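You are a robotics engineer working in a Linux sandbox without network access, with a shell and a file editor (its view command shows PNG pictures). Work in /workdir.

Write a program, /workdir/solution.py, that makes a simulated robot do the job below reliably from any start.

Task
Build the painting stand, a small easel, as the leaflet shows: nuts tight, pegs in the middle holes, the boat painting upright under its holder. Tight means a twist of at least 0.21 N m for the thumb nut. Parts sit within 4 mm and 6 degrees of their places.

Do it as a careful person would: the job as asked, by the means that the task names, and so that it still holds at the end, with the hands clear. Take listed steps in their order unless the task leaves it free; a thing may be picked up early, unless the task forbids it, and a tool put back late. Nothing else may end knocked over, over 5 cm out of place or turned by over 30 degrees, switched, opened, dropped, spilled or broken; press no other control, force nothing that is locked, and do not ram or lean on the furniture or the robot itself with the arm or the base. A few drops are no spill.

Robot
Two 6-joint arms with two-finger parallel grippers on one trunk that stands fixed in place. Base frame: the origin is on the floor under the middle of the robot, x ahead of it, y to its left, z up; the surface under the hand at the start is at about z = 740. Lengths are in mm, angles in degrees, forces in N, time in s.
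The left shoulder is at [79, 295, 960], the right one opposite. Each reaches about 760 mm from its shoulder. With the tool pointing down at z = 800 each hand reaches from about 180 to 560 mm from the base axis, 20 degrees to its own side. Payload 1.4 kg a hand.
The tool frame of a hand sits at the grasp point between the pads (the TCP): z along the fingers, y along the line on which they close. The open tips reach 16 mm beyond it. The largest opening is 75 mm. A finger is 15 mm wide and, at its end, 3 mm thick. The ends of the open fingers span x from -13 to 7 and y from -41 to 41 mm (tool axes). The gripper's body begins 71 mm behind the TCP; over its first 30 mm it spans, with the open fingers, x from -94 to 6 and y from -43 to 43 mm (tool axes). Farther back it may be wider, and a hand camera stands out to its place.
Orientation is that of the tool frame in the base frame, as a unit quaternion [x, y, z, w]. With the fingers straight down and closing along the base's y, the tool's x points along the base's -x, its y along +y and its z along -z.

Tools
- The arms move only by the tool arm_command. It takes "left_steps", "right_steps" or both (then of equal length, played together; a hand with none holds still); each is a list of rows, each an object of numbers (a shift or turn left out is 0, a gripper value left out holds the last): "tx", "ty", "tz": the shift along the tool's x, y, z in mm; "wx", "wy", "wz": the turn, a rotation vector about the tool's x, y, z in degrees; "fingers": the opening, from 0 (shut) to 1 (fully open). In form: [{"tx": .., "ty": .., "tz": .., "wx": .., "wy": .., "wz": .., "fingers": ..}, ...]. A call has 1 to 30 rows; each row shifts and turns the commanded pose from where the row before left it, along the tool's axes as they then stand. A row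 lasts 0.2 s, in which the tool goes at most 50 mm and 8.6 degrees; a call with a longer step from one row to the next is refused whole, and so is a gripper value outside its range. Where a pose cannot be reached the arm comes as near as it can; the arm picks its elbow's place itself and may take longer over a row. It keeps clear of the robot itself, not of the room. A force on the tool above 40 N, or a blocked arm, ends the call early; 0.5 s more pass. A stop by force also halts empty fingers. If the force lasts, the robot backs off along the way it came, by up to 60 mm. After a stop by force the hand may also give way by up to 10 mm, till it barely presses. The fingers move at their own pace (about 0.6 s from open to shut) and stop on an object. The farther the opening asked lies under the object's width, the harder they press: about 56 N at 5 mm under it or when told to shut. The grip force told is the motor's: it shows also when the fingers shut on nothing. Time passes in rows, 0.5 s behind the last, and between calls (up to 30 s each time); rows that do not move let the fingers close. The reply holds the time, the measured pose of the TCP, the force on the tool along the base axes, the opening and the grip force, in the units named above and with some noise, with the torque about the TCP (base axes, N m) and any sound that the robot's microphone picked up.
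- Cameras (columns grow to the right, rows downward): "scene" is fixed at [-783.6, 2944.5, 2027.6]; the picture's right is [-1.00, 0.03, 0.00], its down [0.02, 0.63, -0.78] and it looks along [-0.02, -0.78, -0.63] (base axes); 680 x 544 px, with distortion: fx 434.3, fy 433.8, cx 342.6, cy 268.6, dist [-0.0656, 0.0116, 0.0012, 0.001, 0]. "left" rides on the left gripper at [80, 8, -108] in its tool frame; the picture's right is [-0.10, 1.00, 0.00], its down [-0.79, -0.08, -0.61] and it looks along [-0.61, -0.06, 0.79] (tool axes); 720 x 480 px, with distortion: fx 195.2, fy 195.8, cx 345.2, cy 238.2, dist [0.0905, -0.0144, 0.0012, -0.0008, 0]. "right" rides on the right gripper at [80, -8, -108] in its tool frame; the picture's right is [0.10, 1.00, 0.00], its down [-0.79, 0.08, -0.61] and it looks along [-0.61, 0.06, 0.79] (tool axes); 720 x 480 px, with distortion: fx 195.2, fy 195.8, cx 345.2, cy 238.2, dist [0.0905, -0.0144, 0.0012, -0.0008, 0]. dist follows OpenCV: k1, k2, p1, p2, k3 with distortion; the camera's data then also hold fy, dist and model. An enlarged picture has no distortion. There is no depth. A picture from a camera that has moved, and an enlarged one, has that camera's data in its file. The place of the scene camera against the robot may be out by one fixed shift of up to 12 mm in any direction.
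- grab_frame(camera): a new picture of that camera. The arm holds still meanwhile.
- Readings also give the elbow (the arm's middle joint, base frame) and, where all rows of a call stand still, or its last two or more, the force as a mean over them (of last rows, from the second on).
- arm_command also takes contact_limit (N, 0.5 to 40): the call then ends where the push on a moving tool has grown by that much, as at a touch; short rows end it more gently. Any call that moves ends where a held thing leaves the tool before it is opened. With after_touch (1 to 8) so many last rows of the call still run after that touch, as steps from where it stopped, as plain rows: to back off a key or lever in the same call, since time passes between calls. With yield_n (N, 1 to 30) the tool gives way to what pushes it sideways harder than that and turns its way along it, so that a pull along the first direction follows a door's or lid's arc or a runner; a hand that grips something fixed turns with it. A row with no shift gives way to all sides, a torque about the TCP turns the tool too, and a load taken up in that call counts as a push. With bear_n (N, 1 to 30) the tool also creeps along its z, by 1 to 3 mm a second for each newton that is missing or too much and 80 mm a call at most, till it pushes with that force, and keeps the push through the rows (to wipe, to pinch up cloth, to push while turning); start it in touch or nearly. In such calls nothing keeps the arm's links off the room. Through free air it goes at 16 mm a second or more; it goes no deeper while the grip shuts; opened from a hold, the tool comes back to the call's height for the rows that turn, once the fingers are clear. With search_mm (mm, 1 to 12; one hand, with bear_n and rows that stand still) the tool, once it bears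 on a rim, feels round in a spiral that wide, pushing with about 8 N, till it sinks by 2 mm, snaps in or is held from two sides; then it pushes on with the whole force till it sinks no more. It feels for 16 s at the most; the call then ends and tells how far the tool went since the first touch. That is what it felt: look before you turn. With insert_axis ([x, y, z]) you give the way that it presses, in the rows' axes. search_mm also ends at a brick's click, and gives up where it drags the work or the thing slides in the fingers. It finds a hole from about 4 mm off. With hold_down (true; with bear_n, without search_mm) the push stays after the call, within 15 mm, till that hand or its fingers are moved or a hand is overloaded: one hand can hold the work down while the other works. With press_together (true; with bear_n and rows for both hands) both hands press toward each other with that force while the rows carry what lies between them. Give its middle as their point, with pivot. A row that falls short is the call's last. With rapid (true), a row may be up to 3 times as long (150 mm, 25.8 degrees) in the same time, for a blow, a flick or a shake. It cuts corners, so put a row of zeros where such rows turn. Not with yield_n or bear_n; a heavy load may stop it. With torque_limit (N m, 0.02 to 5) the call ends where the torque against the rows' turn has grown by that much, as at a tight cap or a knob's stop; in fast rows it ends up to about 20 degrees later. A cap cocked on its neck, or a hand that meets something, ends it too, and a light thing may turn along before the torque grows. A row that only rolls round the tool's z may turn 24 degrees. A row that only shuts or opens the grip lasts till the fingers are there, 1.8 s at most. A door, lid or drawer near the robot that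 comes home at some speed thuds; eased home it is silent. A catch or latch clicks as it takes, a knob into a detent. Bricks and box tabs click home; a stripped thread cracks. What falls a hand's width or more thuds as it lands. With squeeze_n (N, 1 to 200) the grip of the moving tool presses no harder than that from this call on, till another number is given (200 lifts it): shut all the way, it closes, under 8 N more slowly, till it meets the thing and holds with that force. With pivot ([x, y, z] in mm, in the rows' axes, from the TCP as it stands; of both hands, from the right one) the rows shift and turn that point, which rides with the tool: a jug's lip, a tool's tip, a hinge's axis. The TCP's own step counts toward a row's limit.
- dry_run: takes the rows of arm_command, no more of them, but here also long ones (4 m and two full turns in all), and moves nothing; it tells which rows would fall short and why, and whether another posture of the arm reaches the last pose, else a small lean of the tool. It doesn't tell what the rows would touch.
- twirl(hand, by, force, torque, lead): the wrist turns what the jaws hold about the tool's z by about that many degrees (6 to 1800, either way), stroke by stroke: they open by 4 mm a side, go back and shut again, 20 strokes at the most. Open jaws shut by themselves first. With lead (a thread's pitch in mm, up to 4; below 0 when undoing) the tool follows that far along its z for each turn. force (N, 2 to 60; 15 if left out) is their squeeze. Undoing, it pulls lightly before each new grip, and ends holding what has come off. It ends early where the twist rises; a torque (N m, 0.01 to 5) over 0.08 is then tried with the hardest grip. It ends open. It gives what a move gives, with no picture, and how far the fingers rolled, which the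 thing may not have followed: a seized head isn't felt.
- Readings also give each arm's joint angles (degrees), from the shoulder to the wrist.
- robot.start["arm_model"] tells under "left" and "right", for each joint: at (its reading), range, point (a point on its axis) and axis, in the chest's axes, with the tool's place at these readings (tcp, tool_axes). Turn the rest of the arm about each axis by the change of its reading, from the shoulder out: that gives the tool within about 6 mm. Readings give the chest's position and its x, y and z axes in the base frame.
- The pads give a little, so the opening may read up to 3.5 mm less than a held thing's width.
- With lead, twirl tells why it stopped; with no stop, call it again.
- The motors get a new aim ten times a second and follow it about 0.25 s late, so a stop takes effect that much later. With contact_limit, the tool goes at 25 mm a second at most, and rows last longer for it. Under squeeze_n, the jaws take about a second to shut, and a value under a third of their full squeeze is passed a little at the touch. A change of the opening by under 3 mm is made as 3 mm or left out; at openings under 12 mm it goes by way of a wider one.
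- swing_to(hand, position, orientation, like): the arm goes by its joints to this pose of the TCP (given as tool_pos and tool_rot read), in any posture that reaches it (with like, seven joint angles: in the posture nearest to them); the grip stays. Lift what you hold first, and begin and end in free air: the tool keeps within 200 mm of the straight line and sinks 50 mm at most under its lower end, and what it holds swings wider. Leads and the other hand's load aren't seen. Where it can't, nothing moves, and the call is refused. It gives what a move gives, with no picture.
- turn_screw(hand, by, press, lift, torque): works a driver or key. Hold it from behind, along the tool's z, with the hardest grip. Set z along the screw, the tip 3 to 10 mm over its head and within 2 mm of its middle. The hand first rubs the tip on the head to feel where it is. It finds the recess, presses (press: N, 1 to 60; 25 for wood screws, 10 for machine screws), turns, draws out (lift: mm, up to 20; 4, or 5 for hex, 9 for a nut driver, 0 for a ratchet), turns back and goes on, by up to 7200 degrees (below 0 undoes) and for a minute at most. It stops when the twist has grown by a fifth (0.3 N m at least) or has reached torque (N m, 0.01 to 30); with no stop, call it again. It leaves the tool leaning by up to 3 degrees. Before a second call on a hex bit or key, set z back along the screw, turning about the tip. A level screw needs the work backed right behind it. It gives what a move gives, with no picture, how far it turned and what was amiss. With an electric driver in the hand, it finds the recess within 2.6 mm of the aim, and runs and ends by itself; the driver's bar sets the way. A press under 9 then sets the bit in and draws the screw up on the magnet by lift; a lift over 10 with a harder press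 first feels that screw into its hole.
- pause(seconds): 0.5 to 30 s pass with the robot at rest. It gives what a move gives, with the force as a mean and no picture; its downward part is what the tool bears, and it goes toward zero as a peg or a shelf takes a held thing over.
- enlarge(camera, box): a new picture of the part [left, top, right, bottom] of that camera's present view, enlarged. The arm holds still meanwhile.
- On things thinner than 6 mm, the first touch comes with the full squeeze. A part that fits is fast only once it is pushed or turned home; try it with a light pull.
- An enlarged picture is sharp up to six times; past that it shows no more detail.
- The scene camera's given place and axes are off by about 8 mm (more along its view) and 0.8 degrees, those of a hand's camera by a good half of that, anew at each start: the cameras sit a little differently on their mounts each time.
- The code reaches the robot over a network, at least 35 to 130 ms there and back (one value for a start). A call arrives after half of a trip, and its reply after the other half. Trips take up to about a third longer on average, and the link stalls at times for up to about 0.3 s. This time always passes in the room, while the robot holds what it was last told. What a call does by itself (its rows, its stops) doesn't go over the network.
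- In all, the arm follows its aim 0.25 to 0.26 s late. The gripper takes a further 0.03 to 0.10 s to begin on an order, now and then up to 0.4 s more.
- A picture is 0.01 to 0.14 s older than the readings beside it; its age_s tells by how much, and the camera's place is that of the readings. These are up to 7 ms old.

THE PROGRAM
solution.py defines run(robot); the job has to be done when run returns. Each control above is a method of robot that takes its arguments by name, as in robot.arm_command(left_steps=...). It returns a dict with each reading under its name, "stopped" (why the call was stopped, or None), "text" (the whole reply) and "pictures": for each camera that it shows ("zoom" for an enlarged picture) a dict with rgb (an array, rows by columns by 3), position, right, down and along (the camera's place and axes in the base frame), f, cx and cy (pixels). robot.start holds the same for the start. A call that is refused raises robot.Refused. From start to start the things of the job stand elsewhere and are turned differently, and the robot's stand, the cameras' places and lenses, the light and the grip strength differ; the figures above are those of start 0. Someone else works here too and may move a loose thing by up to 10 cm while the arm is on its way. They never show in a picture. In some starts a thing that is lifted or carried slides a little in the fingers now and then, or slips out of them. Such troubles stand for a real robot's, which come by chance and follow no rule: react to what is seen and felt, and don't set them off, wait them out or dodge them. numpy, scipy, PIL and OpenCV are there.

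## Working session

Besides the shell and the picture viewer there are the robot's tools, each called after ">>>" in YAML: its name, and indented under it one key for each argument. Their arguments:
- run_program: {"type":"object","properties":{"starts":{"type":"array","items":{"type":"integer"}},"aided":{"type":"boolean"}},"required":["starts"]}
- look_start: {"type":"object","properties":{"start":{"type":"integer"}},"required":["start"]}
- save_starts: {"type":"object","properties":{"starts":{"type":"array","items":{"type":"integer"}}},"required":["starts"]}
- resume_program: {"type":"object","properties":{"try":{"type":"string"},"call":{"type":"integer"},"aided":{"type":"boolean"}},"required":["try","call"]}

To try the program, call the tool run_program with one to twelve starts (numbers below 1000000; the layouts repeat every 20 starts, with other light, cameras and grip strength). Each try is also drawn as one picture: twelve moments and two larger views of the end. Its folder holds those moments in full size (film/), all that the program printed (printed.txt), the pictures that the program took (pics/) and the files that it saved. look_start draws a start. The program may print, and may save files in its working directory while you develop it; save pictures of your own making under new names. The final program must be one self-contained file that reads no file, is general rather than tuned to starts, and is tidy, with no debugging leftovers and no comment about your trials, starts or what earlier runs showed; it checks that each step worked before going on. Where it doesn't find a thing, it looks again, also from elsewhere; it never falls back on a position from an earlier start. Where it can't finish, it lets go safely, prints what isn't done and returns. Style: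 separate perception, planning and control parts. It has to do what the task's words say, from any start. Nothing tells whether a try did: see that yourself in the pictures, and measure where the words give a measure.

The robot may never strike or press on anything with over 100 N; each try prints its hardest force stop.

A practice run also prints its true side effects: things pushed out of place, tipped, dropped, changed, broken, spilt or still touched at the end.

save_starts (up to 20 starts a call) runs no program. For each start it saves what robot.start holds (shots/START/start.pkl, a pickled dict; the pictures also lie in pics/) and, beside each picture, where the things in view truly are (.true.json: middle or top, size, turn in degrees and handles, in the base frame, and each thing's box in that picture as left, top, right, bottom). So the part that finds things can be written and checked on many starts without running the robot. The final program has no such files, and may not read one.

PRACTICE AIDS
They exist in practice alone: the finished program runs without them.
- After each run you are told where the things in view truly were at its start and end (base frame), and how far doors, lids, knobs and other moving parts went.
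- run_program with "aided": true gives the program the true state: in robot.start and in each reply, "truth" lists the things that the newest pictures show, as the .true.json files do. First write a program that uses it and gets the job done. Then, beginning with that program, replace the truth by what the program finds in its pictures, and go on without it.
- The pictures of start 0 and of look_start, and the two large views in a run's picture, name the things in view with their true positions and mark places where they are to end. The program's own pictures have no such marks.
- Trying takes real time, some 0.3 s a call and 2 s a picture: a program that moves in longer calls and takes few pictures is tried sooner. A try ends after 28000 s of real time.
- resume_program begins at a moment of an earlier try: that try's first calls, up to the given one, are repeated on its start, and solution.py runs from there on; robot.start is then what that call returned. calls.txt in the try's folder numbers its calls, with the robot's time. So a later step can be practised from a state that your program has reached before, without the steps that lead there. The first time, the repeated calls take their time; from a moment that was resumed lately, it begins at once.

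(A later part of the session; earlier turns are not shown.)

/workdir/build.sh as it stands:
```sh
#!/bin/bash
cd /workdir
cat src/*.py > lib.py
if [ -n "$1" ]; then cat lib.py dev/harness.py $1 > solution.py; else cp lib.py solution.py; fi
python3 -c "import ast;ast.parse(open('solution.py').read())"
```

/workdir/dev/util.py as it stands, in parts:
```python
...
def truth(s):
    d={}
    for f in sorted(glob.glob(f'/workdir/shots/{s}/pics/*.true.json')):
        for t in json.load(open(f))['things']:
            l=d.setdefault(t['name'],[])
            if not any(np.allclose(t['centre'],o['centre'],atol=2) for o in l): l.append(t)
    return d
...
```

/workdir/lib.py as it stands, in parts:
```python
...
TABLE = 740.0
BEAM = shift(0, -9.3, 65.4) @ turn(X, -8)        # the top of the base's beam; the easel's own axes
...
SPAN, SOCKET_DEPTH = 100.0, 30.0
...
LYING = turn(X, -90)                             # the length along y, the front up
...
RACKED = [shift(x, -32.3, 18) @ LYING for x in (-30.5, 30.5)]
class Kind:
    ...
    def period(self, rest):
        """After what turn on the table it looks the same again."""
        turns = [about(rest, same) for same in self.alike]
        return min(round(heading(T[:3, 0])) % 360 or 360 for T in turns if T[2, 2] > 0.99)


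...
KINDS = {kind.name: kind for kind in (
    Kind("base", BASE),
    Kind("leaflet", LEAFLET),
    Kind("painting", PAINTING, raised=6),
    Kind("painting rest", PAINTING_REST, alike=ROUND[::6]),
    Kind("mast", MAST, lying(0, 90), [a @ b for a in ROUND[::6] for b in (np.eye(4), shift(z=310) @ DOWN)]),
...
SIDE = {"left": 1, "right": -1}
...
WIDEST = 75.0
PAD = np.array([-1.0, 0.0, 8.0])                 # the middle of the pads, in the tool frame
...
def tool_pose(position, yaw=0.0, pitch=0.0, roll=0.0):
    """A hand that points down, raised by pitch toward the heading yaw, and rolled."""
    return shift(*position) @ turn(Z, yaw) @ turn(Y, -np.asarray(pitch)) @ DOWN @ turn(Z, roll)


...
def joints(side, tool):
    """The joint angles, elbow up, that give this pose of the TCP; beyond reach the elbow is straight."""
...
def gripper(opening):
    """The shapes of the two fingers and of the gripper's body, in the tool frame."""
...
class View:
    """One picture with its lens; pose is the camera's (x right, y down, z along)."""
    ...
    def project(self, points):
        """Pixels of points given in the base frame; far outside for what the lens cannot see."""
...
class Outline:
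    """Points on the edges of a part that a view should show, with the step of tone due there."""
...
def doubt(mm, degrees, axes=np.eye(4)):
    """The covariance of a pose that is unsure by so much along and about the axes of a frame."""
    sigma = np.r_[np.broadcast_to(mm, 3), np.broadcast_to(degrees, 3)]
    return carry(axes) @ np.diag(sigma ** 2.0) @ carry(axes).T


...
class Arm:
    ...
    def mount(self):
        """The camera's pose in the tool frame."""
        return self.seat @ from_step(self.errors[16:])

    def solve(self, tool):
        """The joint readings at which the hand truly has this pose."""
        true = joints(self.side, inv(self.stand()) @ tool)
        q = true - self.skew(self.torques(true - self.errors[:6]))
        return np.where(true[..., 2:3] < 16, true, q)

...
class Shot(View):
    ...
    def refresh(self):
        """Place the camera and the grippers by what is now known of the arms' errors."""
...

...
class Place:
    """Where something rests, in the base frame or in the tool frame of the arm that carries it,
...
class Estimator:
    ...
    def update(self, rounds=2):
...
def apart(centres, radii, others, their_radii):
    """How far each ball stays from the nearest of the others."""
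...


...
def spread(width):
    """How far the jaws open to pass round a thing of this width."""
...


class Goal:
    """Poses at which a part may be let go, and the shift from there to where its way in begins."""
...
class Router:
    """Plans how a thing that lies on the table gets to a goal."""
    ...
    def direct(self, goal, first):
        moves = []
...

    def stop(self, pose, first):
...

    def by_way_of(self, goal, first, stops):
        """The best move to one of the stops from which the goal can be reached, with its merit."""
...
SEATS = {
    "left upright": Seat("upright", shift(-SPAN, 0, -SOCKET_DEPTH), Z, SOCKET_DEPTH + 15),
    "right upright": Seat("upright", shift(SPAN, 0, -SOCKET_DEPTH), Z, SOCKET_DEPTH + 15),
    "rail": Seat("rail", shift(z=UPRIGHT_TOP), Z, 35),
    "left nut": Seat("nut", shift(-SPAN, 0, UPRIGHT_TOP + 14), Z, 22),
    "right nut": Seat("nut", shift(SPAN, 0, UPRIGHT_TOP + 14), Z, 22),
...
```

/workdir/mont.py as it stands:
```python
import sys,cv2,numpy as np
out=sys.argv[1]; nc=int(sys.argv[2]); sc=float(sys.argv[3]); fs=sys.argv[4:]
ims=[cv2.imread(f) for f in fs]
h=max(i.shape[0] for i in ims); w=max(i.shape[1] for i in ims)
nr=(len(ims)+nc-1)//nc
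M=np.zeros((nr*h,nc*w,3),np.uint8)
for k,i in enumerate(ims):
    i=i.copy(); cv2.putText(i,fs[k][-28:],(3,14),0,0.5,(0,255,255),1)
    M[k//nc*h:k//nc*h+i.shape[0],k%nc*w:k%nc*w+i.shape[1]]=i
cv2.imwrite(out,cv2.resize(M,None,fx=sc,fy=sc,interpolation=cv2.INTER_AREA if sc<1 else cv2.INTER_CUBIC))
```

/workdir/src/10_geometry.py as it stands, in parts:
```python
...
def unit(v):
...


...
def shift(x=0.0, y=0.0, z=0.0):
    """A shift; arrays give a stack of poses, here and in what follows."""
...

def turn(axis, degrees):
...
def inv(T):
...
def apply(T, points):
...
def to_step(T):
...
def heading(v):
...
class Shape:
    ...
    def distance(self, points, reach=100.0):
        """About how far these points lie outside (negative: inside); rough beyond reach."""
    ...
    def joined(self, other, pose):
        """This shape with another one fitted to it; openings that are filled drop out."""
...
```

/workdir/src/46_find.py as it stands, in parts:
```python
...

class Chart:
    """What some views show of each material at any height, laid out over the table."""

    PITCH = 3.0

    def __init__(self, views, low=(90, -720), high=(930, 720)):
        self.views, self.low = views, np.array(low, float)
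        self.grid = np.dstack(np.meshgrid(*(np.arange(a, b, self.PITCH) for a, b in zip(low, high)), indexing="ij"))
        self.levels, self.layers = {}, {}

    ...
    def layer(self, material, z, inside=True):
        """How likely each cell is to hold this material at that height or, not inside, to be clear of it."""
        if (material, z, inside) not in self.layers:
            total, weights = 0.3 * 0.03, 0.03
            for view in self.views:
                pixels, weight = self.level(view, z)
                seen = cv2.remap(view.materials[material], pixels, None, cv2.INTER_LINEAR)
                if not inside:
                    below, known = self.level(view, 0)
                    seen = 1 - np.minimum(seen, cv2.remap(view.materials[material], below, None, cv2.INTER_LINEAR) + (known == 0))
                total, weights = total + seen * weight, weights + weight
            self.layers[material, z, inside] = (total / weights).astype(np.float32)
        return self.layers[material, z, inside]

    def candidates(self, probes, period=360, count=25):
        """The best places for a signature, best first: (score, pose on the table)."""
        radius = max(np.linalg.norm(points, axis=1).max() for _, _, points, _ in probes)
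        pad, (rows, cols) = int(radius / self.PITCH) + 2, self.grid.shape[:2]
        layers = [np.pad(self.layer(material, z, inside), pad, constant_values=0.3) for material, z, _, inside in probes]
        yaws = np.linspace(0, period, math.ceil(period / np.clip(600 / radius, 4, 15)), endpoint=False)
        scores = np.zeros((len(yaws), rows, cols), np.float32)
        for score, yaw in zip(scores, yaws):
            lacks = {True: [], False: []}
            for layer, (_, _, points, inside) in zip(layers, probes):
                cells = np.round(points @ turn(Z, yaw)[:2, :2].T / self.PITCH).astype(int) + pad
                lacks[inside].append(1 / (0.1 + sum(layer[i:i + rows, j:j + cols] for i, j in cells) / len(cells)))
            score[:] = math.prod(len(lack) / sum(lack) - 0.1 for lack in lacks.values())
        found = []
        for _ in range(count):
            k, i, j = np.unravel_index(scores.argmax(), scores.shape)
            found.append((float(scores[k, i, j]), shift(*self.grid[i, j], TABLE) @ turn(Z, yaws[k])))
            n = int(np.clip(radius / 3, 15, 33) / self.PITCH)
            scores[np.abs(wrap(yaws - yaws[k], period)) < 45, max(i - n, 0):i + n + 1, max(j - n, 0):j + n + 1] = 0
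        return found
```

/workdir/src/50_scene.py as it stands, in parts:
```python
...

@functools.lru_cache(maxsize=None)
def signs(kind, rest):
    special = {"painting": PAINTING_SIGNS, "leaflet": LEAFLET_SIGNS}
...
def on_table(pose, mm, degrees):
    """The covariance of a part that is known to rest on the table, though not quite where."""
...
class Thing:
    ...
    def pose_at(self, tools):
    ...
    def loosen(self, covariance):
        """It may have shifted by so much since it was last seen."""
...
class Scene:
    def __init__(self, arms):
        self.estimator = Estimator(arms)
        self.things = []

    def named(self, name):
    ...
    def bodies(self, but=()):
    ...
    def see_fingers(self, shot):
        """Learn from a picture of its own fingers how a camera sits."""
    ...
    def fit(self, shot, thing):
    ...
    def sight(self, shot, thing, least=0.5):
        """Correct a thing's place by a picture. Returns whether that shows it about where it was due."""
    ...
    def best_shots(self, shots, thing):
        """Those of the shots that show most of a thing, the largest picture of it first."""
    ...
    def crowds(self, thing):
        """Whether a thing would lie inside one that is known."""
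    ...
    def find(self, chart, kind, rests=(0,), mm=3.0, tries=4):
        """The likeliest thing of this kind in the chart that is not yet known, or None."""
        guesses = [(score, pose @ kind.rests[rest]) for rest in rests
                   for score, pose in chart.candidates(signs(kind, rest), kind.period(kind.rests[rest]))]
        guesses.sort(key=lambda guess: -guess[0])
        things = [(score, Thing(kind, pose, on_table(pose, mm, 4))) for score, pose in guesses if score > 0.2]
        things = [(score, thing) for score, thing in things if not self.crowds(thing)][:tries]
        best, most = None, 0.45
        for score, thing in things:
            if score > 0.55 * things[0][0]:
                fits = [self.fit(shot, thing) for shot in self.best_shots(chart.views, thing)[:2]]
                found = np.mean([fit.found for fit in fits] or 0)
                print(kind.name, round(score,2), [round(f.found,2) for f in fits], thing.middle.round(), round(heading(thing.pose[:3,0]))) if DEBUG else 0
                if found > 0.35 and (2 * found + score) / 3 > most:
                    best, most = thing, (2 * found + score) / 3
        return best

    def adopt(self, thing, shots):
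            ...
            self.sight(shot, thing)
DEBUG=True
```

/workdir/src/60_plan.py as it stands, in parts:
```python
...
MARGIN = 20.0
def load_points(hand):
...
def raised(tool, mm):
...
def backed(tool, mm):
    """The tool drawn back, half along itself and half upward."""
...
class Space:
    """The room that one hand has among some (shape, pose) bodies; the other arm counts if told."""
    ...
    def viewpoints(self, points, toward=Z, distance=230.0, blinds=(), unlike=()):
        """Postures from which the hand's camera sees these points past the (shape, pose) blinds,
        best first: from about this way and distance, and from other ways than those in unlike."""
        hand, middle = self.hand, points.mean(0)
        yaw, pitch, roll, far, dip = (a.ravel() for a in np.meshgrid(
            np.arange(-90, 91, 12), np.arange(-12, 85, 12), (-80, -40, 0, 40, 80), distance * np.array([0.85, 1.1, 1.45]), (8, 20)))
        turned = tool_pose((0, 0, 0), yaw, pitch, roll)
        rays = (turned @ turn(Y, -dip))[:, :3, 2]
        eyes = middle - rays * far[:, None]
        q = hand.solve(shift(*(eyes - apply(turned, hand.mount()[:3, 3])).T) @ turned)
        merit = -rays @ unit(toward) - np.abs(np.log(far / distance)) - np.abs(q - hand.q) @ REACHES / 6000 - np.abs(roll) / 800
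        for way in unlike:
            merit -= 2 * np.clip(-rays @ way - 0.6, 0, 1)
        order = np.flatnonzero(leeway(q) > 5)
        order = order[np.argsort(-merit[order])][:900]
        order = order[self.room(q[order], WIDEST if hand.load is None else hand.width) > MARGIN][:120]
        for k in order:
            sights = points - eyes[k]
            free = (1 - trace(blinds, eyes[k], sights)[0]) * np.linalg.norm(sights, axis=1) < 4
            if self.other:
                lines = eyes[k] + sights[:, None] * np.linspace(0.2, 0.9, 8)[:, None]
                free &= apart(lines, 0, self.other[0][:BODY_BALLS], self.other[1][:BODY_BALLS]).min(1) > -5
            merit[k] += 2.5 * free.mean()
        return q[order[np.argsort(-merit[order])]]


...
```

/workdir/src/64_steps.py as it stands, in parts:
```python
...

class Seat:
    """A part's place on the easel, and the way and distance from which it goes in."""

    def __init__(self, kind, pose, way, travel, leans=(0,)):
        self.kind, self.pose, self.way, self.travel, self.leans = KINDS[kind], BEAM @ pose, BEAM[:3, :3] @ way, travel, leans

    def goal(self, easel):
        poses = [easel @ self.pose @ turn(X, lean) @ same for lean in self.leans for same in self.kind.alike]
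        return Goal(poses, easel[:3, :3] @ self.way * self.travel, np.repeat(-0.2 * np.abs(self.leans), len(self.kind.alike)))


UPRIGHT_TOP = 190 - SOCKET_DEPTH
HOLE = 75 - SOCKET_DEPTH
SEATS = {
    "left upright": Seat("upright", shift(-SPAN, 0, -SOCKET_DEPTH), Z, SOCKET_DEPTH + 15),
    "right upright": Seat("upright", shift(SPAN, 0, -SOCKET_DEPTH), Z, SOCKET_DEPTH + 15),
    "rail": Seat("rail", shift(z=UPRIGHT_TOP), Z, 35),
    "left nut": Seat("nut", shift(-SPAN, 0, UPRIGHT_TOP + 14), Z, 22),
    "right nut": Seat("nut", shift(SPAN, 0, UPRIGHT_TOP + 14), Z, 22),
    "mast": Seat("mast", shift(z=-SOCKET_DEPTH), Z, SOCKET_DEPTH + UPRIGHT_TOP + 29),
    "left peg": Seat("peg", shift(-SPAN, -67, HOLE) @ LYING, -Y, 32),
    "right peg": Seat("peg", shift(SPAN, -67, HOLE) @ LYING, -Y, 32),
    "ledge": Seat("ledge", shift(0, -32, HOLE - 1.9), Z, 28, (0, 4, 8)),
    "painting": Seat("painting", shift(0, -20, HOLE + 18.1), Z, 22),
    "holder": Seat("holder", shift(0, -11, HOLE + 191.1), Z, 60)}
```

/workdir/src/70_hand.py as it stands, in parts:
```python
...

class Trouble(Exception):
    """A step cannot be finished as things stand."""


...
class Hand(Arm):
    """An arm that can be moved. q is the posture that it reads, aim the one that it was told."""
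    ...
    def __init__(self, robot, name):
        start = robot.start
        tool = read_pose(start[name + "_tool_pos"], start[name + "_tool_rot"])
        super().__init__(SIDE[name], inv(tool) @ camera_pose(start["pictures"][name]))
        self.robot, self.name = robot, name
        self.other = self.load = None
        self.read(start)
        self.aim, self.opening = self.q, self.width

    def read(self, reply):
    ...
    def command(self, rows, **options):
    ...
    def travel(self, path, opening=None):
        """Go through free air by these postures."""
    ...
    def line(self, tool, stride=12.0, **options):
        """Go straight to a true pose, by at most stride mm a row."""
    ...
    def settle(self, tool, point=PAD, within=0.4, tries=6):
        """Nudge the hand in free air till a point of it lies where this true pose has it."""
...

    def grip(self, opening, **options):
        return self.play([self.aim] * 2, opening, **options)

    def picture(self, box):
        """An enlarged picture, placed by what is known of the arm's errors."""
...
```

```bash
cd /workdir && python3 - <<'E'
s=open('/workdir/src/50_scene.py').read()
import re
s=re.sub(r"                print\(kind.name.*\n","",s).replace("DEBUG=True\n","")
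s=s.replace('''        things = [(score, thing) for score, thing in things if not self.crowds(thing)][:tries]
''','''        things = list(itertools.islice(((score, thing) for score, thing in things
                                        if not self.crowds(thing) and self.best_shots(chart.views, thing)), tries))
''')
s=s.replace("np.mean([fit.found for fit in fits] or 0)","np.mean([fit.found for fit in fits])")
s=s.replace('''        self.things = []
''','''        self.things, self.table_rim = [], None
''')
s+='''
    def find_base(self, shots):
        """Find the base in the shot that shows it best, and learn the arms' errors from all shots of it."""
        kind = KINDS["base"]
        charts = [Chart([shot], (160, -400), (760, 400)) for shot in shots]
        for chart in sorted(charts, key=lambda chart: -chart.candidates(signs(kind, 0), count=1)[0][0]):
            base, first = self.find(chart, kind, mm=8), chart.views[0]
            if base:
                base.loosen(on_table(base.pose, 25, 4))
                self.things.append(base)
                for shot in sorted(self.best_shots(shots, base), key=lambda shot: (shot is not first, shot.arm is not first.arm)):
                    self.sight(shot, base)
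                return base
        return None

    def find_rest(self, shots):
        """Find what is still missing of the kit, and the rim of the table."""
        for name, count in WANTED.items():
            while len(self.named("peg rest" if name == "peg rack" else name)) < count:
                thing = self.find(Chart(shots, (90, -560 if name == "leaflet" else -660), (930, 560 if name == "leaflet" else 720)), KINDS[name])
                if thing is None:
                    break
                self.adopt(thing, shots)
                self.unpack(thing)
        chart = Chart(shots)
        self.table_rim = ConvexHull(chart.grid[ndimage.binary_opening(chart.layer("table", 0) > 0.7, iterations=4)]).equations

    def unpack(self, thing):
        """Count parts and the rests on which they come as things of their own."""
        if thing.kind.name == "peg rack":
            self.things.remove(thing)
            self.things.append(Thing(KINDS["peg rest"], thing.pose, thing.place.covariance))
            self.things += [Thing(KINDS["peg"], thing.pose @ pose, on_table(thing.pose @ pose, 1.5, 2)) for pose in RACKED]
        elif thing.kind.name == "painting":
            pose = thing.pose @ inv(thing.kind.rests[0])
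            self.things.append(Thing(KINDS["painting rest"], pose, on_table(pose, 1.5, 2)))

    def missing(self):
        return [name for name, count in WANTED.items() if len(self.named("peg rest" if name == "peg rack" else name)) < count]

    def inland(self, points):
        """How far inside the table's rim the outermost of these points lies."""
        return -(points[..., :2] @ self.table_rim[:, :2].T + self.table_rim[:, 2]).max((-1, -2))

    def lies_there(self, shot, thing):
        """Whether the colours in a shot leave no doubt that a thing lies where it is believed to."""
        rests = thing.kind.rests
        rest = max(range(len(rests)), key=lambda k: max(
            (thing.pose @ same)[2, :3] @ rests[k][2, :3] - abs((thing.pose @ same)[2, 3] - TABLE - rests[k][2, 3]) / 100
            for same in thing.kind.alike))
        same = max(thing.kind.alike, key=lambda same: (thing.pose @ same)[2, :3] @ rests[rest][2, :3])
        spot, reach = thing.pose @ same @ inv(rests[rest]), thing.shape.size.max() / 2 + 30
        shot.refresh()
        chart = Chart([shot], spot[:2, 3] - reach, spot[:2, 3] + reach, unseen=1.0)
        return chart.score(signs(thing.kind, rest), spot) > 0.45
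'''
s=s.replace('''@functools.lru_cache(maxsize=None)
def signs''','''WANTED = {"leaflet": 1, "painting": 1, "mast": 1, "upright": 2, "rail": 1, "ledge": 1, "peg rack": 1, "holder": 1, "nut": 2}


@functools.lru_cache(maxsize=None)
def signs''')
open('/workdir/src/50_scene.py','w').write(s)
s=open('/workdir/src/46_find.py').read()
s=s.replace('''low=(90, -720), high=(930, 720)):
        self.views, self.low = views, np.array(low, float)
''','''low=(90, -660), high=(930, 720), unseen=0.3):
        self.views, self.low, self.unseen = views, np.array(low, float), unseen
        for view in views:
            view.refresh()
''').replace("total, weights = 0.3 * 0.03, 0.03","total, weights = self.unseen * 0.03, 0.03")
s=s.replace('''            lacks = {True: [], False: []}
            for layer, (_, _, points, inside) in zip(layers, probes):
                cells = np.round(points @ turn(Z, yaw)[:2, :2].T / self.PITCH).astype(int) + pad
                lacks[inside].append(1 / (0.1 + sum(layer[i:i + rows, j:j + cols] for i, j in cells) / len(cells)))
            score[:] = math.prod(len(lack) / sum(lack) - 0.1 for lack in lacks.values())
''','''            groups = [np.round(points @ turn(Z, yaw)[:2, :2].T / self.PITCH).astype(int) + pad for _, _, points, _ in probes]
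            score[:] = agreement(probes, [sum(layer[i:i + rows, j:j + cols] for i, j in cells) / len(cells)
                                          for layer, cells in zip(layers, groups)])
''')
s=s.replace('''class Chart:''','''def agreement(probes, shares):
    """One score from how well each group of probes is borne out; the worst groups count most."""
    lacks = [[1 / (0.1 + share) for probe, share in zip(probes, shares) if probe[3] == inside] for inside in (True, False)]
    return math.prod(len(lack) / sum(lack) - 0.1 for lack in lacks)


class Chart:''')
s=s.replace('''    def candidates(''','''    def score(self, probes, spot):
        """How well a signature is borne out at one pose on the table."""
        return agreement(probes, [
            ndimage.map_coordinates(self.layer(material, z, inside), ((points @ spot[:2, :2].T + spot[:2, 3] - self.low) / self.PITCH).T,
                                    order=1, mode="nearest").mean() for material, z, points, inside in probes])

    def candidates(''')
open('/workdir/src/46_find.py','w').write(s)
s=open('/workdir/src/70_hand.py').read()
s=s.replace('''        self.other = self.load = None
''','''        self.other = self.load = None
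        self.lens = View(start["pictures"][name], None)
''')
s+='''
    def picture_of(self, points, border=15.0):
        """An enlarged picture of what lies this near to these points."""
        self.lens.pose = self.tool() @ self.mount()
        pixels = self.lens.project(np.vstack([points + border * way for way in (X, Y, Z, -X, -Y, -Z)]))
        pixels = np.clip(pixels, *FIELD)
        size = np.maximum(np.ptp(pixels, axis=0), (150, 110))
        middle = np.clip((pixels.min(0) + pixels.max(0)) / 2, FIELD[0] + size / 2, FIELD[1] - size / 2)
        return self.picture(np.r_[middle - size / 2, middle + size / 2])
'''
s=s.replace('''class Trouble(''','''FIELD = np.array([(110.0, 0.0), (590.0, 400.0)])  # the part of a hand camera's picture that is of use


class Trouble(''')
open('/workdir/src/70_hand.py','w').write(s)
s=open('/workdir/src/60_plan.py').read()
s=s.replace("WIDEST if hand.load is None else hand.width","hand.width")
open('/workdir/src/60_plan.py','w').write(s)
E
cat > src/66_spots.py <<'E'


# =============================================================================
# Planning: free spots on the table
# =============================================================================

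def elbow_room(scene, thing, poses, reach=120.0):
    """How far a thing at each of these poses stays from the others and inside the table's rim."""
    points = apply(poses, thing.shape.points)
    room = np.minimum(scene.inland(points) + 20, reach)
    for shape, pose in scene.bodies(but=(thing,)):
        flat = np.concatenate([points, points * (1, 1, 0) + (0, 0, TABLE + 10)], 1)
        room = np.minimum(room, shape.distance(apply(inv(pose), flat), reach).min(1))
    return room


def building_sites(scene, base):
    """Poses for the base, facing the robot where both hands reach it well, best first."""
    x, y, yaw = (a.ravel() for a in np.meshgrid(np.arange(370, 451, 10), np.arange(-80, 61, 20), (-100, -90, -80)))
    poses = shift(x, y, TABLE) @ turn(Z, yaw)
    room = elbow_room(scene, base, poses)
    merit = np.minimum(room, 90) + 2 * np.minimum(room - 20, 0) - 0.5 * np.abs(x - 410) - 0.25 * np.abs(y + 10) - 0.8 * np.abs(yaw + 90)
    return poses[np.argsort(-merit)]


def stops_for(scene, thing, rests, count=8):
    """(pose, merit) for laying a thing down on its way: a few well spread spots, in all turns."""
    x, y = (a.ravel() for a in np.meshgrid(np.arange(250, 541, 36), np.arange(-420, 421, 40)))
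    stops = []
    for rest in (thing.kind.rests[k] for k in rests):
        for yaw in range(0, thing.kind.period(rest), 30):
            poses = shift(x, y, TABLE) @ turn(Z, yaw) @ rest
            room = elbow_room(scene, thing, poses, 70)
            merit = np.where(room > 22, room / 25 - np.abs(x - 400) / 150 - np.abs(np.abs(y) - 230) / 300, -np.inf)
            for _ in range(count):
                k = merit.argmax()
                if np.isfinite(merit[k]):
                    stops.append((poses[k], merit[k]))
                    merit[np.hypot(x - x[k], y - y[k]) < 110] = -np.inf
    return sorted(stops, key=lambda stop: -stop[1])
E
cat > src/80_skills.py <<'E'


# =============================================================================
# Control: looking, taking and laying down
# =============================================================================

FINGER_BOX, WIDE_BOX = (200, 170, 490, 330), (130, 0, 570, 290)
PARKED = ((270, 400, 1000), 8, 0)
SURVEY = [PARKED, ((420, 380, 1050), 0, 27), ((400, 130, 1050), -12, 25), ((290, 110, 1015), -22, 14), ((260, 170, 1000), -8, -2)]


def stance(hand, position, yaw, pitch):
    """The posture for a tool pose that is given for the left hand, mirrored for the right one."""
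    return joints(hand.side, tool_pose(np.multiply(position, (1, hand.side, 1)), hand.side * yaw, pitch))


class Worker:
    """Both hands, with what they know of the table."""

    def __init__(self, robot):
        self.robot = robot
        self.hands = [Hand(robot, name) for name in SIDE]
        self.hands[0].other, self.hands[1].other = self.hands[::-1]
        self.scene = Scene(self.hands)
        self.rng = np.random.default_rng(0)

    def space(self, hand):
        return Space(hand, self.scene.bodies(but=(hand.load,)), load_points(hand))

    def go(self, hand, q, opening=None):
        """Bring a hand to a posture round all that is known; the other one makes way if it has to."""
        narrow = min(hand.width, WIDEST if opening is None else opening)
        if Space(hand, []).room(q, narrow)[0] < MARGIN and hand.other.load is None:
            self.park(hand.other)
        path = self.space(hand).path(hand.q, q, narrow, self.rng)
        if path is None:
            raise Trouble(f"the {hand.name} hand has no free way")
        if hand.travel(path, opening if opening == narrow else None):
            raise Trouble(f"the {hand.name} hand met something on its way")
        if opening is not None and opening > narrow:
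            hand.grip(opening)

    def park(self, hand):
        q = stance(hand, *PARKED)
        if np.abs(q - hand.q).max() > 3:
            path = self.space(hand).path(hand.q, q, hand.width, self.rng)
            if path is None or hand.travel(path):
                raise Trouble(f"the {hand.name} hand cannot get clear")

    def survey(self):
        """Look the table over from well above it; find the kit and learn the arms' errors."""
        for hand in self.hands:
            self.scene.see_fingers(hand.picture(FINGER_BOX))
        for hand in sorted(self.hands, key=lambda hand: -abs(hand.tool()[1, 3])):
            hand.travel([stance(hand, *PARKED)])
        shots = []
        for hand in self.hands:
            for view in SURVEY:
                hand.travel([stance(hand, *view)])
                shots.append(hand.picture(WIDE_BOX))
            hand.travel([stance(hand, *PARKED)])
        if not self.scene.find_base(shots):
            raise Trouble("the base is not to be seen")
        self.scene.find_rest(shots)

    def view(self, hand, points, **wishes):
        """Go where the hand's camera sees these points, and take a picture."""
        blinds = self.scene.bodies() + [(shape, hand.other.tool()) for shape in gripper(round(hand.other.width))]
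        space = self.space(hand)
        for q in space.viewpoints(points, blinds=blinds, **wishes)[:4]:
            path = space.path(hand.q, q, hand.width, self.rng)
            if path is not None:
                if hand.travel(path):
                    raise Trouble(f"the {hand.name} hand met something on its way")
                return hand.picture_of(points, 35)
        return None

    def confirm(self, hand, thing):
        """Look at a thing on the table from where the hand is; is it still there?"""
        shot = hand.picture_of(apply(thing.pose, thing.shape.corners))
        thing.loosen(doubt((2.5, 2.5, 1), (0.3, 0.3, 2), inv(thing.pose) @ shift(*thing.middle)))
        return self.scene.sight(shot, thing, 0.4) and self.scene.lies_there(shot, thing)

    def take(self, thing, move):
        hand = move.hand
        self.park(hand.other)
        self.go(hand, hand.solve(backed(thing.pose @ move.tool, 45)), spread(move.width))
        if not self.confirm(hand, thing):
            raise Trouble(f"the {thing.kind.name} is not where it was")
        tool = thing.pose @ move.tool
        hand.line(backed(tool, 16))
        hand.settle(backed(tool, 16), within=0.8, tries=2)
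        hand.line(tool)
        hand.settle(tool, within=0.7, tries=3)
        hand.grip(0)
        if not -5 < hand.width - move.width < 3:
            raise Trouble(f"the grip on the {thing.kind.name} is amiss")
        slid = (inv(tool) @ hand.tool())[:3, 3] * (1, 0, 1)
        hold = inv(move.tool @ shift(*slid))
        thing.place = Place(hold, doubt((1.2, 0.4, 1.2), (1, 2, 1), inv(hold) @ shift(*PAD)), hand)
        hand.load, hand.span = thing, hand.width
        hand.line(raised(hand.tool(), 45))
        self.check_hold(hand)

    def check_hold(self, hand):
        """Make sure that the load is still held, and see how it sits in the fingers."""
        thing = hand.load
        if hand.width < hand.span - 3:
            raise Trouble(f"the {thing.kind.name} has slipped out of the fingers")
        thing.loosen(doubt((2.5, 0.2, 2.5), (0.4, 3, 0.4), inv(thing.place.pose) @ shift(*PAD)))
        return self.scene.sight(hand.picture_of(apply(thing.pose, thing.shape.corners)), thing, 0.4)

    def let_go(self, hand):
        """Open the fingers and draw back; the load stays where it is believed to be."""
        thing = hand.load
        thing.place, hand.load = Place(thing.pose, doubt(2.5, 2.5, shift(*thing.shape.middle))), None
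        hand.grip(min(hand.span + 11, WIDEST))
        hand.line(backed(hand.tool(), 45))
        return thing

    def lay_down(self, hand, pose):
        thing = hand.load
        self.go(hand, hand.solve(raised(pose, 40) @ inv(thing.place.pose)))
        self.check_hold(hand)
        tool = pose @ inv(thing.place.pose)
        hand.line(raised(tool, 7))
        hand.settle(raised(tool, 7), within=1.0, tries=2)
        hand.line(raised(tool, -2), 4)
        self.let_go(hand)
        thing.place = Place(pose, on_table(pose, 3, 3))
        if not self.confirm(hand, thing):
            raise Trouble(f"the {thing.kind.name} is not where it was laid")

    def fetch(self, thing, goal):
        """Take a thing so that it can be brought to the goal, laying it down once more if need be."""
        for _ in range(3):
            router = Router(self.scene, self.hands, thing)
            first = router.first()
            move = router.direct(goal, first)
            if not np.isfinite(move.merit):
                move = router.by_way_of(goal, first, stops_for(self.scene, thing, (0,)))
            if not np.isfinite(move.merit):
                break
            self.take(thing, move)
            if move.last:
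                return move
            self.lay_down(move.hand, move.pose)
        raise Trouble(f"no grasp brings the {thing.kind.name} to its place")
E
cat > dev/harness.py <<'E'


# ---------------------------------------------------------------- dev harness
import pickle, glob, time, os, io
np.set_printoptions(precision=1, suppress=True, linewidth=170)
_G = globals()
class Proxy:
    def __init__(s, robot):
        s._r, s.n, s.start, s.Refused, s.t, s.truth, s.last = robot, 0, robot.start, robot.Refused, robot.start.get('time_s'), None, None
    def __getattr__(s, name):
        def call(**k):
            s.n += 1
            r = getattr(s._r, name)(**k); s.last = r
            s.t = r.get('time_s', s.t)
            if r.get('truth'): s.truth = r['truth']
            if r.get('stopped'): print(f'  [{s.n}] stopped:', str(r['stopped'])[:160])
            return r
        return call
def _ids():
    d = {id(v): ('g', k) for k, v in _G.items() if (isinstance(v, type) and v.__module__ == Proxy.__module__) or isinstance(v, Shape)}
    d.update({id(v): ('k', k) for k, v in KINDS.items()}); d.update({id(v): ('s', k) for k, v in SEATS.items()})
    return d
def dump(obj, f):
    ids = _ids()
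    class P(pickle.Pickler):
        def persistent_id(s, o): return ('r', 0) if type(o) is Proxy else ids.get(id(o))
    with open(f, 'wb') as h: P(h).dump(obj)
def undump(f, robot=None):
    class U(pickle.Unpickler):
        def persistent_load(s, p): return robot if p[0] == 'r' else {'g': _G, 'k': KINDS, 's': SEATS}[p[0]][p[1]]
    with open(f, 'rb') as h: return U(h).load()
def cp(w, name):
    r = w.robot.pause(seconds=0.5)
    dump((w, w.robot.n, name), f"cp_{r['time_s']:.1f}_{r['left_tool_pos'][0]:.1f}.pkl"); print(f'CP {name} call={w.robot.n} t={r["time_s"]:.0f}')
def resume(robot):
    R = Proxy(robot)
    if not R.start.get('time_s'): return R, None, None
    f = sorted(glob.glob(f"/workdir/runs/*/cp_{R.start['time_s']:.1f}_*.pkl"), key=lambda f: (abs(float(f.split('_')[-1][:-4]) - R.start['left_tool_pos'][0]) > 1, os.path.getmtime(f)))[0]
    w, R.n, name = undump(f, R)
    return R, w, name
def overlay(shot, items, f):
    im = np.ascontiguousarray(shot.rgb[..., ::-1]).copy()
    for (shape, pose, others), c in zip(items, ((0, 255, 0), (255, 0, 255), (255, 255, 0))):
        o = Outline(shot, shape, pose, others)
        for p, t in zip(o.pixels, o.along):
            cv2.line(im, tuple(((p - t * 1.2) * 16).astype(int)), tuple(((p + t * 1.2) * 16).astype(int)), c, 1, cv2.LINE_AA, 4)
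    cv2.imwrite(f, im)
VERB = [1]; _k = [0]
_fit = Scene.fit; _sight = Scene.sight
def _f(s, shot, thing):
    s._last = _fit(s, shot, thing); return s._last
def _s(s, shot, thing, *a, **k):
    shot.refresh(); before = thing.pose_at(shot.tools); ok = _sight(s, shot, thing, *a, **k)
    if VERB[0]:
        _k[0] += 1; f = s._last; d = to_step(inv(before @ shift(*thing.shape.middle)) @ f.pose @ shift(*thing.shape.middle))
        print(f"  s{_k[0]} {shot.arm.name[0]} {thing.kind.name}{'*' if thing.place.carrier else ''} {f.found:.2f}/{f.count} {d}{'' if ok else ' NO'}")
        overlay(shot, [(thing.shape, f.pose, shot.grippers + [(o.shape, o.pose_at(shot.tools)) for o in s.things if o is not thing])], f's{_k[0]}.jpg')
    return ok
Scene.fit, Scene.sight = _f, _s
_agree = Chart.score
def _sc(s, *a):
    v = _agree(s, *a)
    if VERB[0] and v < 0.75: print(f'  colours {v:.2f}')
    return v
Chart.score = _sc
def quiet(fn):
    def f(*a, **k):
        v = VERB[0]; VERB[0] = 0
        try: return fn(*a, **k)
        finally: VERB[0] = v
    return f
Worker.survey = quiet(Worker.survey)
_take = Worker.take
def _t(w, thing, move):
    T = thing.pose @ move.tool
    print(f'take {thing.kind.name} {move.hand.name} m={move.merit:.1f} last={move.last} at {T[:3,3]} z={(T[:3,2]*10)} w={move.width}')
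    _take(w, thing, move); print('  width', move.hand.width)
Worker.take = _t
E
cat > dev/t6.py <<'E'
def run(robot):
    R,w,name=resume(robot)
    if w is None:
        w=Worker(R); w.survey(); print([(t.kind.name,*t.middle[:2].round().tolist()) for t in w.scene.things]); cp(w,'survey')
    base=w.scene.named('base')[0]
    site=building_sites(w.scene,base)[0]; print(site[:3,3],heading(site[:3,0]))
    m=w.fetch(base,Goal(site))
    w.lay_down(m.hand,m.pose)
    print(base.middle); cp(w,'base')
E
./build.sh dev/t6.py; python3 -c "
import sys; sys.path.insert(0,'dev')
from util import *
for L in range(20): t=truth(L)['easel base'][0]; print(L,t['centre'][:2],t['yaw'],end='; ')"
```

```text
0 [449.0, 26.0] 176.0; 1 [445.0, -19.0] 176.0; 2 [462.0, 46.0] -179.0; 3 [413.0, 52.0] -91.0; 4 [406.0, 44.0] 98.0; 5 [450.0, 92.0] 89.0; 6 [495.0, 38.0] -82.0; 7 [308.0, -38.0] 78.0; 8 [328.0, -30.0] 17.0; 9 [501.0, -118.0] 93.0; 10 [438.0, -50.0] -86.0; 11 [452.0, -4.0] -91.0; 12 [443.0, -21.0] -84.0; 13 [491.0, -129.0] 79.0; 14 [380.0, -141.0] -3.0; 15 [352.0, 33.0] 88.0; 16 [521.0, 18.0] 98.0; 17 [306.0, -144.0] 169.0; 18 [459.0, -42.0] -91.0; 19 [352.0, 45.0] -175.0; 
```

>>> run_program:
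  starts: [4]

```text
start 4: the program ran to its end; ended at 84 s after 50 calls; force stops 0; side effects: none; picture: runs/013_start4/film.png
truly, at the start (base frame, mm): easel base middle [406.0, 44.0, 775.0], turned 98.0 degrees; easel upright middle [278.0, 350.0, 749.0], turned 1.0 degrees; ledge peg middle [298.0, -162.0, 758.0], turned -87.0 degrees; easel upright middle [323.0, 343.0, 749.0], turned 2.0 degrees; ledge peg middle [301.0, -223.0, 758.0], turned -87.0 degrees; easel mast middle [204.0, 387.0, 746.0], turned 3.0 degrees; cross rail middle [375.0, 340.0, 747.0], turned -92.0 degrees; canvas ledge middle [460.0, 343.0, 755.0], turned -93.0 degrees; canvas holder middle [256.0, -371.0, 751.0], turned 89.0 degrees; boat painting middle [498.0, -240.0, 836.0], turned -101.0 degrees; thumb nut middle [218.0, 152.0, 747.0], turned -11.0 degrees; thumb nut middle [401.0, -287.0, 747.0], turned -65.0 degrees; peg rest middle [295.0, -192.0, 749.0], turned -87.0 degrees; slotted rest middle [498.0, -240.0, 755.0], turned -101.0 degrees; leaflet middle [690.0, 331.0, 873.0], turned -81.0 degrees
truly, at the end (base frame, mm): easel base middle [407.0, 24.0, 775.0], turned -100.0 degrees; easel upright middle [278.0, 350.0, 749.0], turned 1.0 degrees; ledge peg middle [298.0, -162.0, 758.0], turned -87.0 degrees; easel upright middle [323.0, 343.0, 749.0], turned 2.0 degrees; ledge peg middle [301.0, -223.0, 758.0], turned -87.0 degrees; easel mast middle [204.0, 387.0, 746.0], turned 3.0 degrees; cross rail middle [375.0, 340.0, 747.0], turned -92.0 degrees; canvas ledge middle [460.0, 343.0, 755.0], turned -93.0 degrees; canvas holder middle [256.0, -371.0, 751.0], turned 89.0 degrees; boat painting middle [498.0, -240.0, 836.0],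 turned -101.0 degrees; thumb nut middle [218.0, 152.0, 747.0], turned -11.0 degrees; thumb nut middle [401.0, -287.0, 747.0], turned -65.0 degrees; peg rest middle [295.0, -192.0, 749.0], turned -87.0 degrees; slotted rest middle [498.0, -240.0, 755.0], turned -101.0 degrees; leaflet middle [690.0, 331.0, 873.0], turned -81.0 degrees
[('base', 407.0, 39.0), ('leaflet', 692.0, 325.0), ('painting', 496.0, -243.0), ('painting rest', 495.0, -243.0), ('mast', 204.0, 382.0), ('upright', 324.0, 338.0), ('upright', 278.0, 345.0), ('rail', 375.0, 335.0), ('ledge', 461.0, 337.0), ('peg rest', 294.0, -196.0), ('peg', 298.0, -165.0), ('peg', 302.0, -226.0), ('holder', 255.0, -373.0), ('nut', 400.0, -290.0), ('nut', 218.0, 147.0)]
CP survey call=27 t=50
[410.  20. 740.] -100.0
take base left m=11.6 last=True at [421.1  16.2 791.8] z=[ 1.1  1.9 -9.8] w=40.4
  s1 l base 0.69/645 [-0.6  1.5  1.3 -0.1 -0.4  0.1]
  s2 l base* 0.66/529 [ 0.2  0.3  0.7  0.2 -0.2 -0.1]
  width 39.8
  s3 l base* 0.67/529 [-0.1  0.1  0.   0.   0.1 -0.2]
  s4 l base 0.67/621 [-1.7 -0.6 -0.5  0.2  0.4  0. ]
  colours 0.60
[409.7  21.4 775.4]
CP base call=50 t=84
```

```bash
cd /workdir && python3 - <<'E'
s=open('/workdir/src/64_steps.py').read()
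s=s[:s.index('class Seat')]+'''class Seat:
    """A part's place on the easel. It goes in against the way; the points in tips lead, and they
    meet the easel when the part is still as far out as depths tells."""

    def __init__(self, kind, pose, way, tips, depths, leans=(0,)):
        self.kind, self.pose, self.way = KINDS[kind], BEAM @ pose, BEAM[:3, :3] @ way
        self.tips, self.depths, self.leans = apply(self.pose, np.reshape(tips, (-1, 3))), depths, leans
        self.travel = depths[0] + 15

    def goal(self, easel):
        poses = [easel @ self.pose @ turn(X, lean) @ same for lean in self.leans for same in self.kind.alike]
        return Goal(poses, easel[:3, :3] @ self.way * self.travel, np.repeat(-0.2 * np.abs(self.leans), len(self.kind.alike)))

    def out(self, mm):
        return shift(*self.way * mm)


UPRIGHT_TOP = 190 - SOCKET_DEPTH
HOLE = 75 - SOCKET_DEPTH
ENDS = [(-SPAN, 0, 0), (SPAN, 0, 0)]
SEATS = {
    "left upright": Seat("upright", shift(-SPAN, -0.5, -SOCKET_DEPTH), Z, (0, 0, 0), [SOCKET_DEPTH]),
    "right upright": Seat("upright", shift(SPAN, -0.5, -SOCKET_DEPTH), Z, (0, 0, 0), [SOCKET_DEPTH]),
    "rail": Seat("rail", shift(0, -0.5, UPRIGHT_TOP), Z, ENDS, [21]),
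    "left nut": Seat("nut", shift(-SPAN, -0.5, UPRIGHT_TOP + 14), Z, (0, 0, 0), [7]),
    "right nut": Seat("nut", shift(SPAN, -0.5, UPRIGHT_TOP + 14), Z, (0, 0, 0), [7]),
    "mast": Seat("mast", shift(0, -0.5, -SOCKET_DEPTH), Z, (0, 0, 0), [204, SOCKET_DEPTH]),
    "left peg": Seat("peg", shift(-SPAN, -67.5, HOLE) @ LYING, -Y, 75 * Z, [17]),
    "right peg": Seat("peg", shift(SPAN, -67.5, HOLE) @ LYING, -Y, 75 * Z, [17]),
    "ledge": Seat("ledge", shift(0, -32.5, HOLE - 1.9), Z, ENDS, [12], (0, 4, 8)),
    "painting": Seat("painting", shift(0, -20.5, HOLE + 18.1), Z, [(-65, 0, 0), (65, 0, 0)], [9]),
    "holder": Seat("holder", shift(0, -11.5, HOLE + 191.1), Z, (0, 11, 7), [37])}
'''
open('/workdir/src/64_steps.py','w').write(s)
s=open('/workdir/src/70_hand.py').read()
s=s.replace('''    def grip(self''','''    def press(self, way, force, rows=2, **options):
        """Creep along a way of the base frame till the hand pushes with this force."""
        axis = (way @ self.tool()[:3, :3]).tolist()
        reply = self.command([{}] * rows, bear_n=force, insert_axis=axis, **options)
        self.aim = self.q
        return reply

    def grip(self''')
open('/workdir/src/70_hand.py','w').write(s)
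E
cat > src/85_build.py <<'E'


# =============================================================================
# Control: fitting the parts to the easel
# =============================================================================

class Builder(Worker):
    @property
    def easel(self):
        return self.scene.named("base")[0]

    def watch(self, hand, seat, out, unlike=()):
        """Let the free hand see the held part and the easel together, where they are to meet."""
        easel, thing = self.easel, hand.load
        spots = apply(easel.pose @ seat.out(out), seat.tips)
        near = [apply(body.pose, body.shape.skin) for body in (easel, thing)]
        near = [points[apart(points, 0, spots, 0) < 60] for points in near]
        points = np.vstack([points[::len(points) // 25 + 1] for points in near])
        shot = self.view(hand.other, points, toward=easel.pose[:3, :3] @ (0, -1, 0.9), distance=max(200.0, np.ptp(spots[:, :2])), unlike=unlike)
        if shot is None:
            return None
        easel.loosen(on_table(easel.pose, 1, 0.3) + doubt(0.7, 0.1, shift(*seat.tips.mean(0))))
        thing.loosen(doubt(1.0, 0.3, inv(thing.pose) @ shift(*spots.mean(0))))
        if self.scene.sight(shot, easel, 0.4) and self.scene.sight(shot, thing, 0.4):
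            return unit(shot.pose[:3, 3] - spots.mean(0))
        return None

    def bring(self, seat, thing):
        """Fetch a part and hold it before its seat. Returns the hand and the part's pose when home."""
        move = self.fetch(thing, seat.goal(self.easel.pose))
        hand, home = move.hand, inv(self.easel.pose) @ move.pose
        self.go(hand, hand.solve(self.tool_at(hand, seat.out(seat.travel) @ home)))
        self.check_hold(hand)
        return hand, home

    def tool_at(self, hand, pose):
        """The tool's pose that has the load at this pose on the easel."""
        return self.easel.pose @ pose @ inv(hand.load.place.pose)

    def line_up(self, hand, seat, home, out):
        tool = self.tool_at(hand, seat.out(out) @ home)
        hand.line(tool)
        hand.settle(tool, apply(inv(tool) @ self.easel.pose @ seat.out(out), seat.tips.mean(0)))

    def offset(self, hand, seat, home):
        """Where the held part's tip is from home, in the axes of the beam."""
        tip = seat.tips.mean(0)
        return (apply(inv(self.easel.pose) @ hand.load.pose @ inv(home), tip) - tip) @ BEAM[:3, :3]
E
cat > dev/t6.py <<'E'
def run(robot):
    R,w,name=resume(robot); w.__class__=Builder
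    for nm in ('left upright','right upright'):
        seat=SEATS[nm]
        hand,home=w.bring(seat,w.scene.named('upright')[0])
        print(w.offset(hand,seat,home))
        way=w.watch(hand,seat,seat.depths[0]+8); print(way,w.offset(hand,seat,home))
        w.line_up(hand,seat,home,seat.depths[0]+4); print(w.offset(hand,seat,home))
        way=w.watch(hand,seat,seat.depths[0],[way]); print(way,w.offset(hand,seat,home))
        w.line_up(hand,seat,home,seat.depths[0]+4); print(w.offset(hand,seat,home))
        r=hand.press(-w.easel.pose[:3,:3]@seat.way,12,search_mm=4); print(r['text'][:330]); print(w.offset(hand,seat,home),hand.force)
        r=hand.press(-w.easel.pose[:3,:3]@seat.way,20,rows=10); print(r['text'][:130]); print(w.offset(hand,seat,home),hand.force)
        t=w.let_go(hand)
        shot=w.view(hand.other,apply(t.pose,t.shape.corners),toward=w.easel.pose[:3,:3]@(0,-1,.7),distance=260)
        w.scene.sight(shot,w.easel); w.scene.sight(shot,t); print('result',to_step(inv(w.easel.pose@seat.pose)@t.pose))
        w.scene.things.remove(t); w.easel.shape=w.easel.shape.joined(t.shape,seat.pose)
        cp(w,nm)
E
./build.sh dev/t6.py
```

```text
(no output)
```

>>> resume_program:
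  try: "runs/013_start4"
  call: 50

```text
start 4: the program ran to its end; ended at 238 s after 82 calls; force stops 0; side effects: none; picture: runs/014_start4/film.png
truly, at the start (base frame, mm): easel base middle [406.0, 44.0, 775.0], turned 98.0 degrees; easel upright middle [278.0, 350.0, 749.0], turned 1.0 degrees; ledge peg middle [298.0, -162.0, 758.0], turned -87.0 degrees; easel upright middle [323.0, 343.0, 749.0], turned 2.0 degrees; ledge peg middle [301.0, -223.0, 758.0], turned -87.0 degrees; easel mast middle [204.0, 387.0, 746.0], turned 3.0 degrees; cross rail middle [375.0, 340.0, 747.0], turned -92.0 degrees; canvas ledge middle [460.0, 343.0, 755.0], turned -93.0 degrees; canvas holder middle [256.0, -371.0, 751.0], turned 89.0 degrees; boat painting middle [498.0, -240.0, 836.0], turned -101.0 degrees; thumb nut middle [218.0, 152.0, 747.0], turned -11.0 degrees; thumb nut middle [401.0, -287.0, 747.0], turned -65.0 degrees; peg rest middle [295.0, -192.0, 749.0], turned -87.0 degrees; slotted rest middle [498.0, -240.0, 755.0], turned -101.0 degrees; leaflet middle [690.0, 331.0, 873.0], turned -81.0 degrees
truly, at the end (base frame, mm): easel base middle [407.0, 23.0, 775.0], turned -100.0 degrees; easel upright middle [390.0, -89.0, 903.0], turned 79.0 degrees; ledge peg middle [298.0, -162.0, 758.0], turned -87.0 degrees; easel upright middle [425.0, 122.0, 871.0], turned 80.0 degrees; ledge peg middle [301.0, -223.0, 758.0], turned -87.0 degrees; easel mast middle [204.0, 387.0, 746.0], turned 3.0 degrees; cross rail middle [375.0, 340.0, 747.0], turned -92.0 degrees; canvas ledge middle [460.0, 343.0, 755.0], turned -93.0 degrees; canvas holder middle [256.0, -371.0, 751.0], turned 89.0 degrees; boat painting middle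 [498.0, -240.0, 836.0], turned -101.0 degrees; thumb nut middle [218.0, 152.0, 747.0], turned -11.0 degrees; thumb nut middle [401.0, -287.0, 747.0], turned -65.0 degrees; peg rest middle [295.0, -192.0, 749.0], turned -87.0 degrees; slotted rest middle [498.0, -240.0, 755.0], turned -101.0 degrees
.1]
  s2 l upright* 0.67/144 [ 0.3 -0.2  0.6  0.1 -0.5 -0.2]
  width 23.3
  s3 l upright* 0.57/147 [ 0.1  1.1  0.3 -0.1  0.2 -0.2]
[-2.3 -1.8 47.9]
  s4 r base 0.65/372 [ 0.7 -0.  -0.6 -0.3  0.2 -0. ]
  s5 r upright* 0.58/209 [-1.   2.7  0.5 -0.6 -0.6  1. ]
[-0.7 -0.3  0.6] [-2.5  0.2 49. ]
[ 0.3 -0.3 33.1]
  s6 r base 0.55/542 [ 0.4 -0.9 -0.4  0.2 -0.2 -0.3]
  s7 r upright* 0.24/116 [-1.3 -0.6  0.5  0.6  0.1 -1.3] NO
None [-0.1  0.3 33.8]
[-0.7 -0.3 32.9]
time_s: 147.9
left_tool_pos: [423.5, 111.6, 962.5]
left_tool_rot: [0.049, 0.744, -0.07, 0.663]
left_wrist_force: [-3.8, 1.7, 6.3]
left_mean force: [-3.31, 2.61, 8.11]
left_wrist_torque: [0.05, -0.4, 0.07]
left_grip_width: 23.3
left_gripper_force: 50.6
left_joint angles: [37.7, 0.2, 0.0, 152.4, -55.4, 117.8, 5.7]
left_elbow: [76.
[ 5.8 31.9 15.1] [-3.8  1.7  6.3]
time_s: 150.5
left_tool_pos: [424.3, 111.6, 957.7]
left_tool_rot: [0.035, 0.707, -0.079, 0.702]
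left_wrist_force: [-6.3, 5.4, 14.3
[ 9.4 52.5 15.3] [-6.3  5.4 14.3]
  s8 r base 0.70/222 [ 0.8 -1.3 -0.6 -0.2 -0.1  0.3]
  s9 r upright 0.02/270 [ 1.3  1.7  1.4 -1.2 -0.6  0.2] NO
result [ 9.5 52.8 15.8 14.4 -0.8  1. ]
CP left upright call=90 t=159
take upright left m=11.7 last=True at [278.5 316.5 759. ] z=[ -0.   0. -10.] w=24.0
  s10 l upright 0.79/143 [ 1.4 -0.3 -0.2 -0.6 -0.   0. ]
  s11 l upright* 0.69/155 [-0.7  0.4  1.3  0.1  1.  -0. ]
  width 23.4
  s12 l upright* 0.59/155 [ 0.1  0.3 -0.1 -0.  -0.  -0.1]
[-5.7 -6.4 35.9]
  s13 r base 0.55/592 [ 1.1 -2.7 -8.9 -0.4 -0.8  0.1]
  s14 r upright* 0.42/122 [-1.6 -1.5 -3.2 -0.1 -0.9  0.3]
[-0.7 -0.3  0.6] [-5.2 -6.2 36.2]
[-0.9 -1.  32.1]
  s15 r base 0.58/598 [ 0.1  0.3 -1.3  0.  -0.1  0. ]
  s16 r upright* 0.45/117 [-1.1  1.  -1.6 -0.2 -0.5  0.4]
[-0.7 -0.4  0.6] [-0.9 -1.  32.2]
[ 0.9  0.6 34.5]
time_s: 227.4
left_tool_pos: [375.3, -82.0, 949.5]
left_tool_rot: [-0.039, 0.71, -0.054, 0.701]
left_wrist_force: [3.8, 8.4, 9.7]
left_mean force: [1.01, 6.64, 10.2]
left_wrist_torque: [0.86, -0.34, -0.19]
left_grip_width: 23.5
left_gripper_force: 50.5
left_joint angles: [68.1, 31.7, 0.0, 120.1, -60.2, 156.9, 9.1]
left_elbow: [1
[ 8.4 15.4 28.2] [3.8 8.4 9.7]
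time_s: 229.9
left_tool_pos: [372.6, -80.5, 947.7]
left_tool_rot: [-0.063, 0.7, -0.056, 0.709]
left_wrist_force: [0.5, 11.0, 19.9]
[11.7 17.5 27.6] [ 0.5 11.  19.9]
  s17 r base 0.41/100 [-0.9  2.8  1.2 -0.1  0.7  0.2] NO
  s18 r upright 0.11/233 [-3.2 -3.2 -2.7  0.6 -0.2 -4.4] NO
result [11.8 17.5 27.6  8.3 -4.4 10. ]
CP right upright call=132 t=238
```

```bash
cd /workdir && python3 mont.py v/a.png 3 0.7 runs/014_start4/s{3,5,7,9,14,18}.jpg; grep -n -i -A3 search runs/014_start4/calls.txt | cut -c1-400 | head
```

```text
(no output)
```

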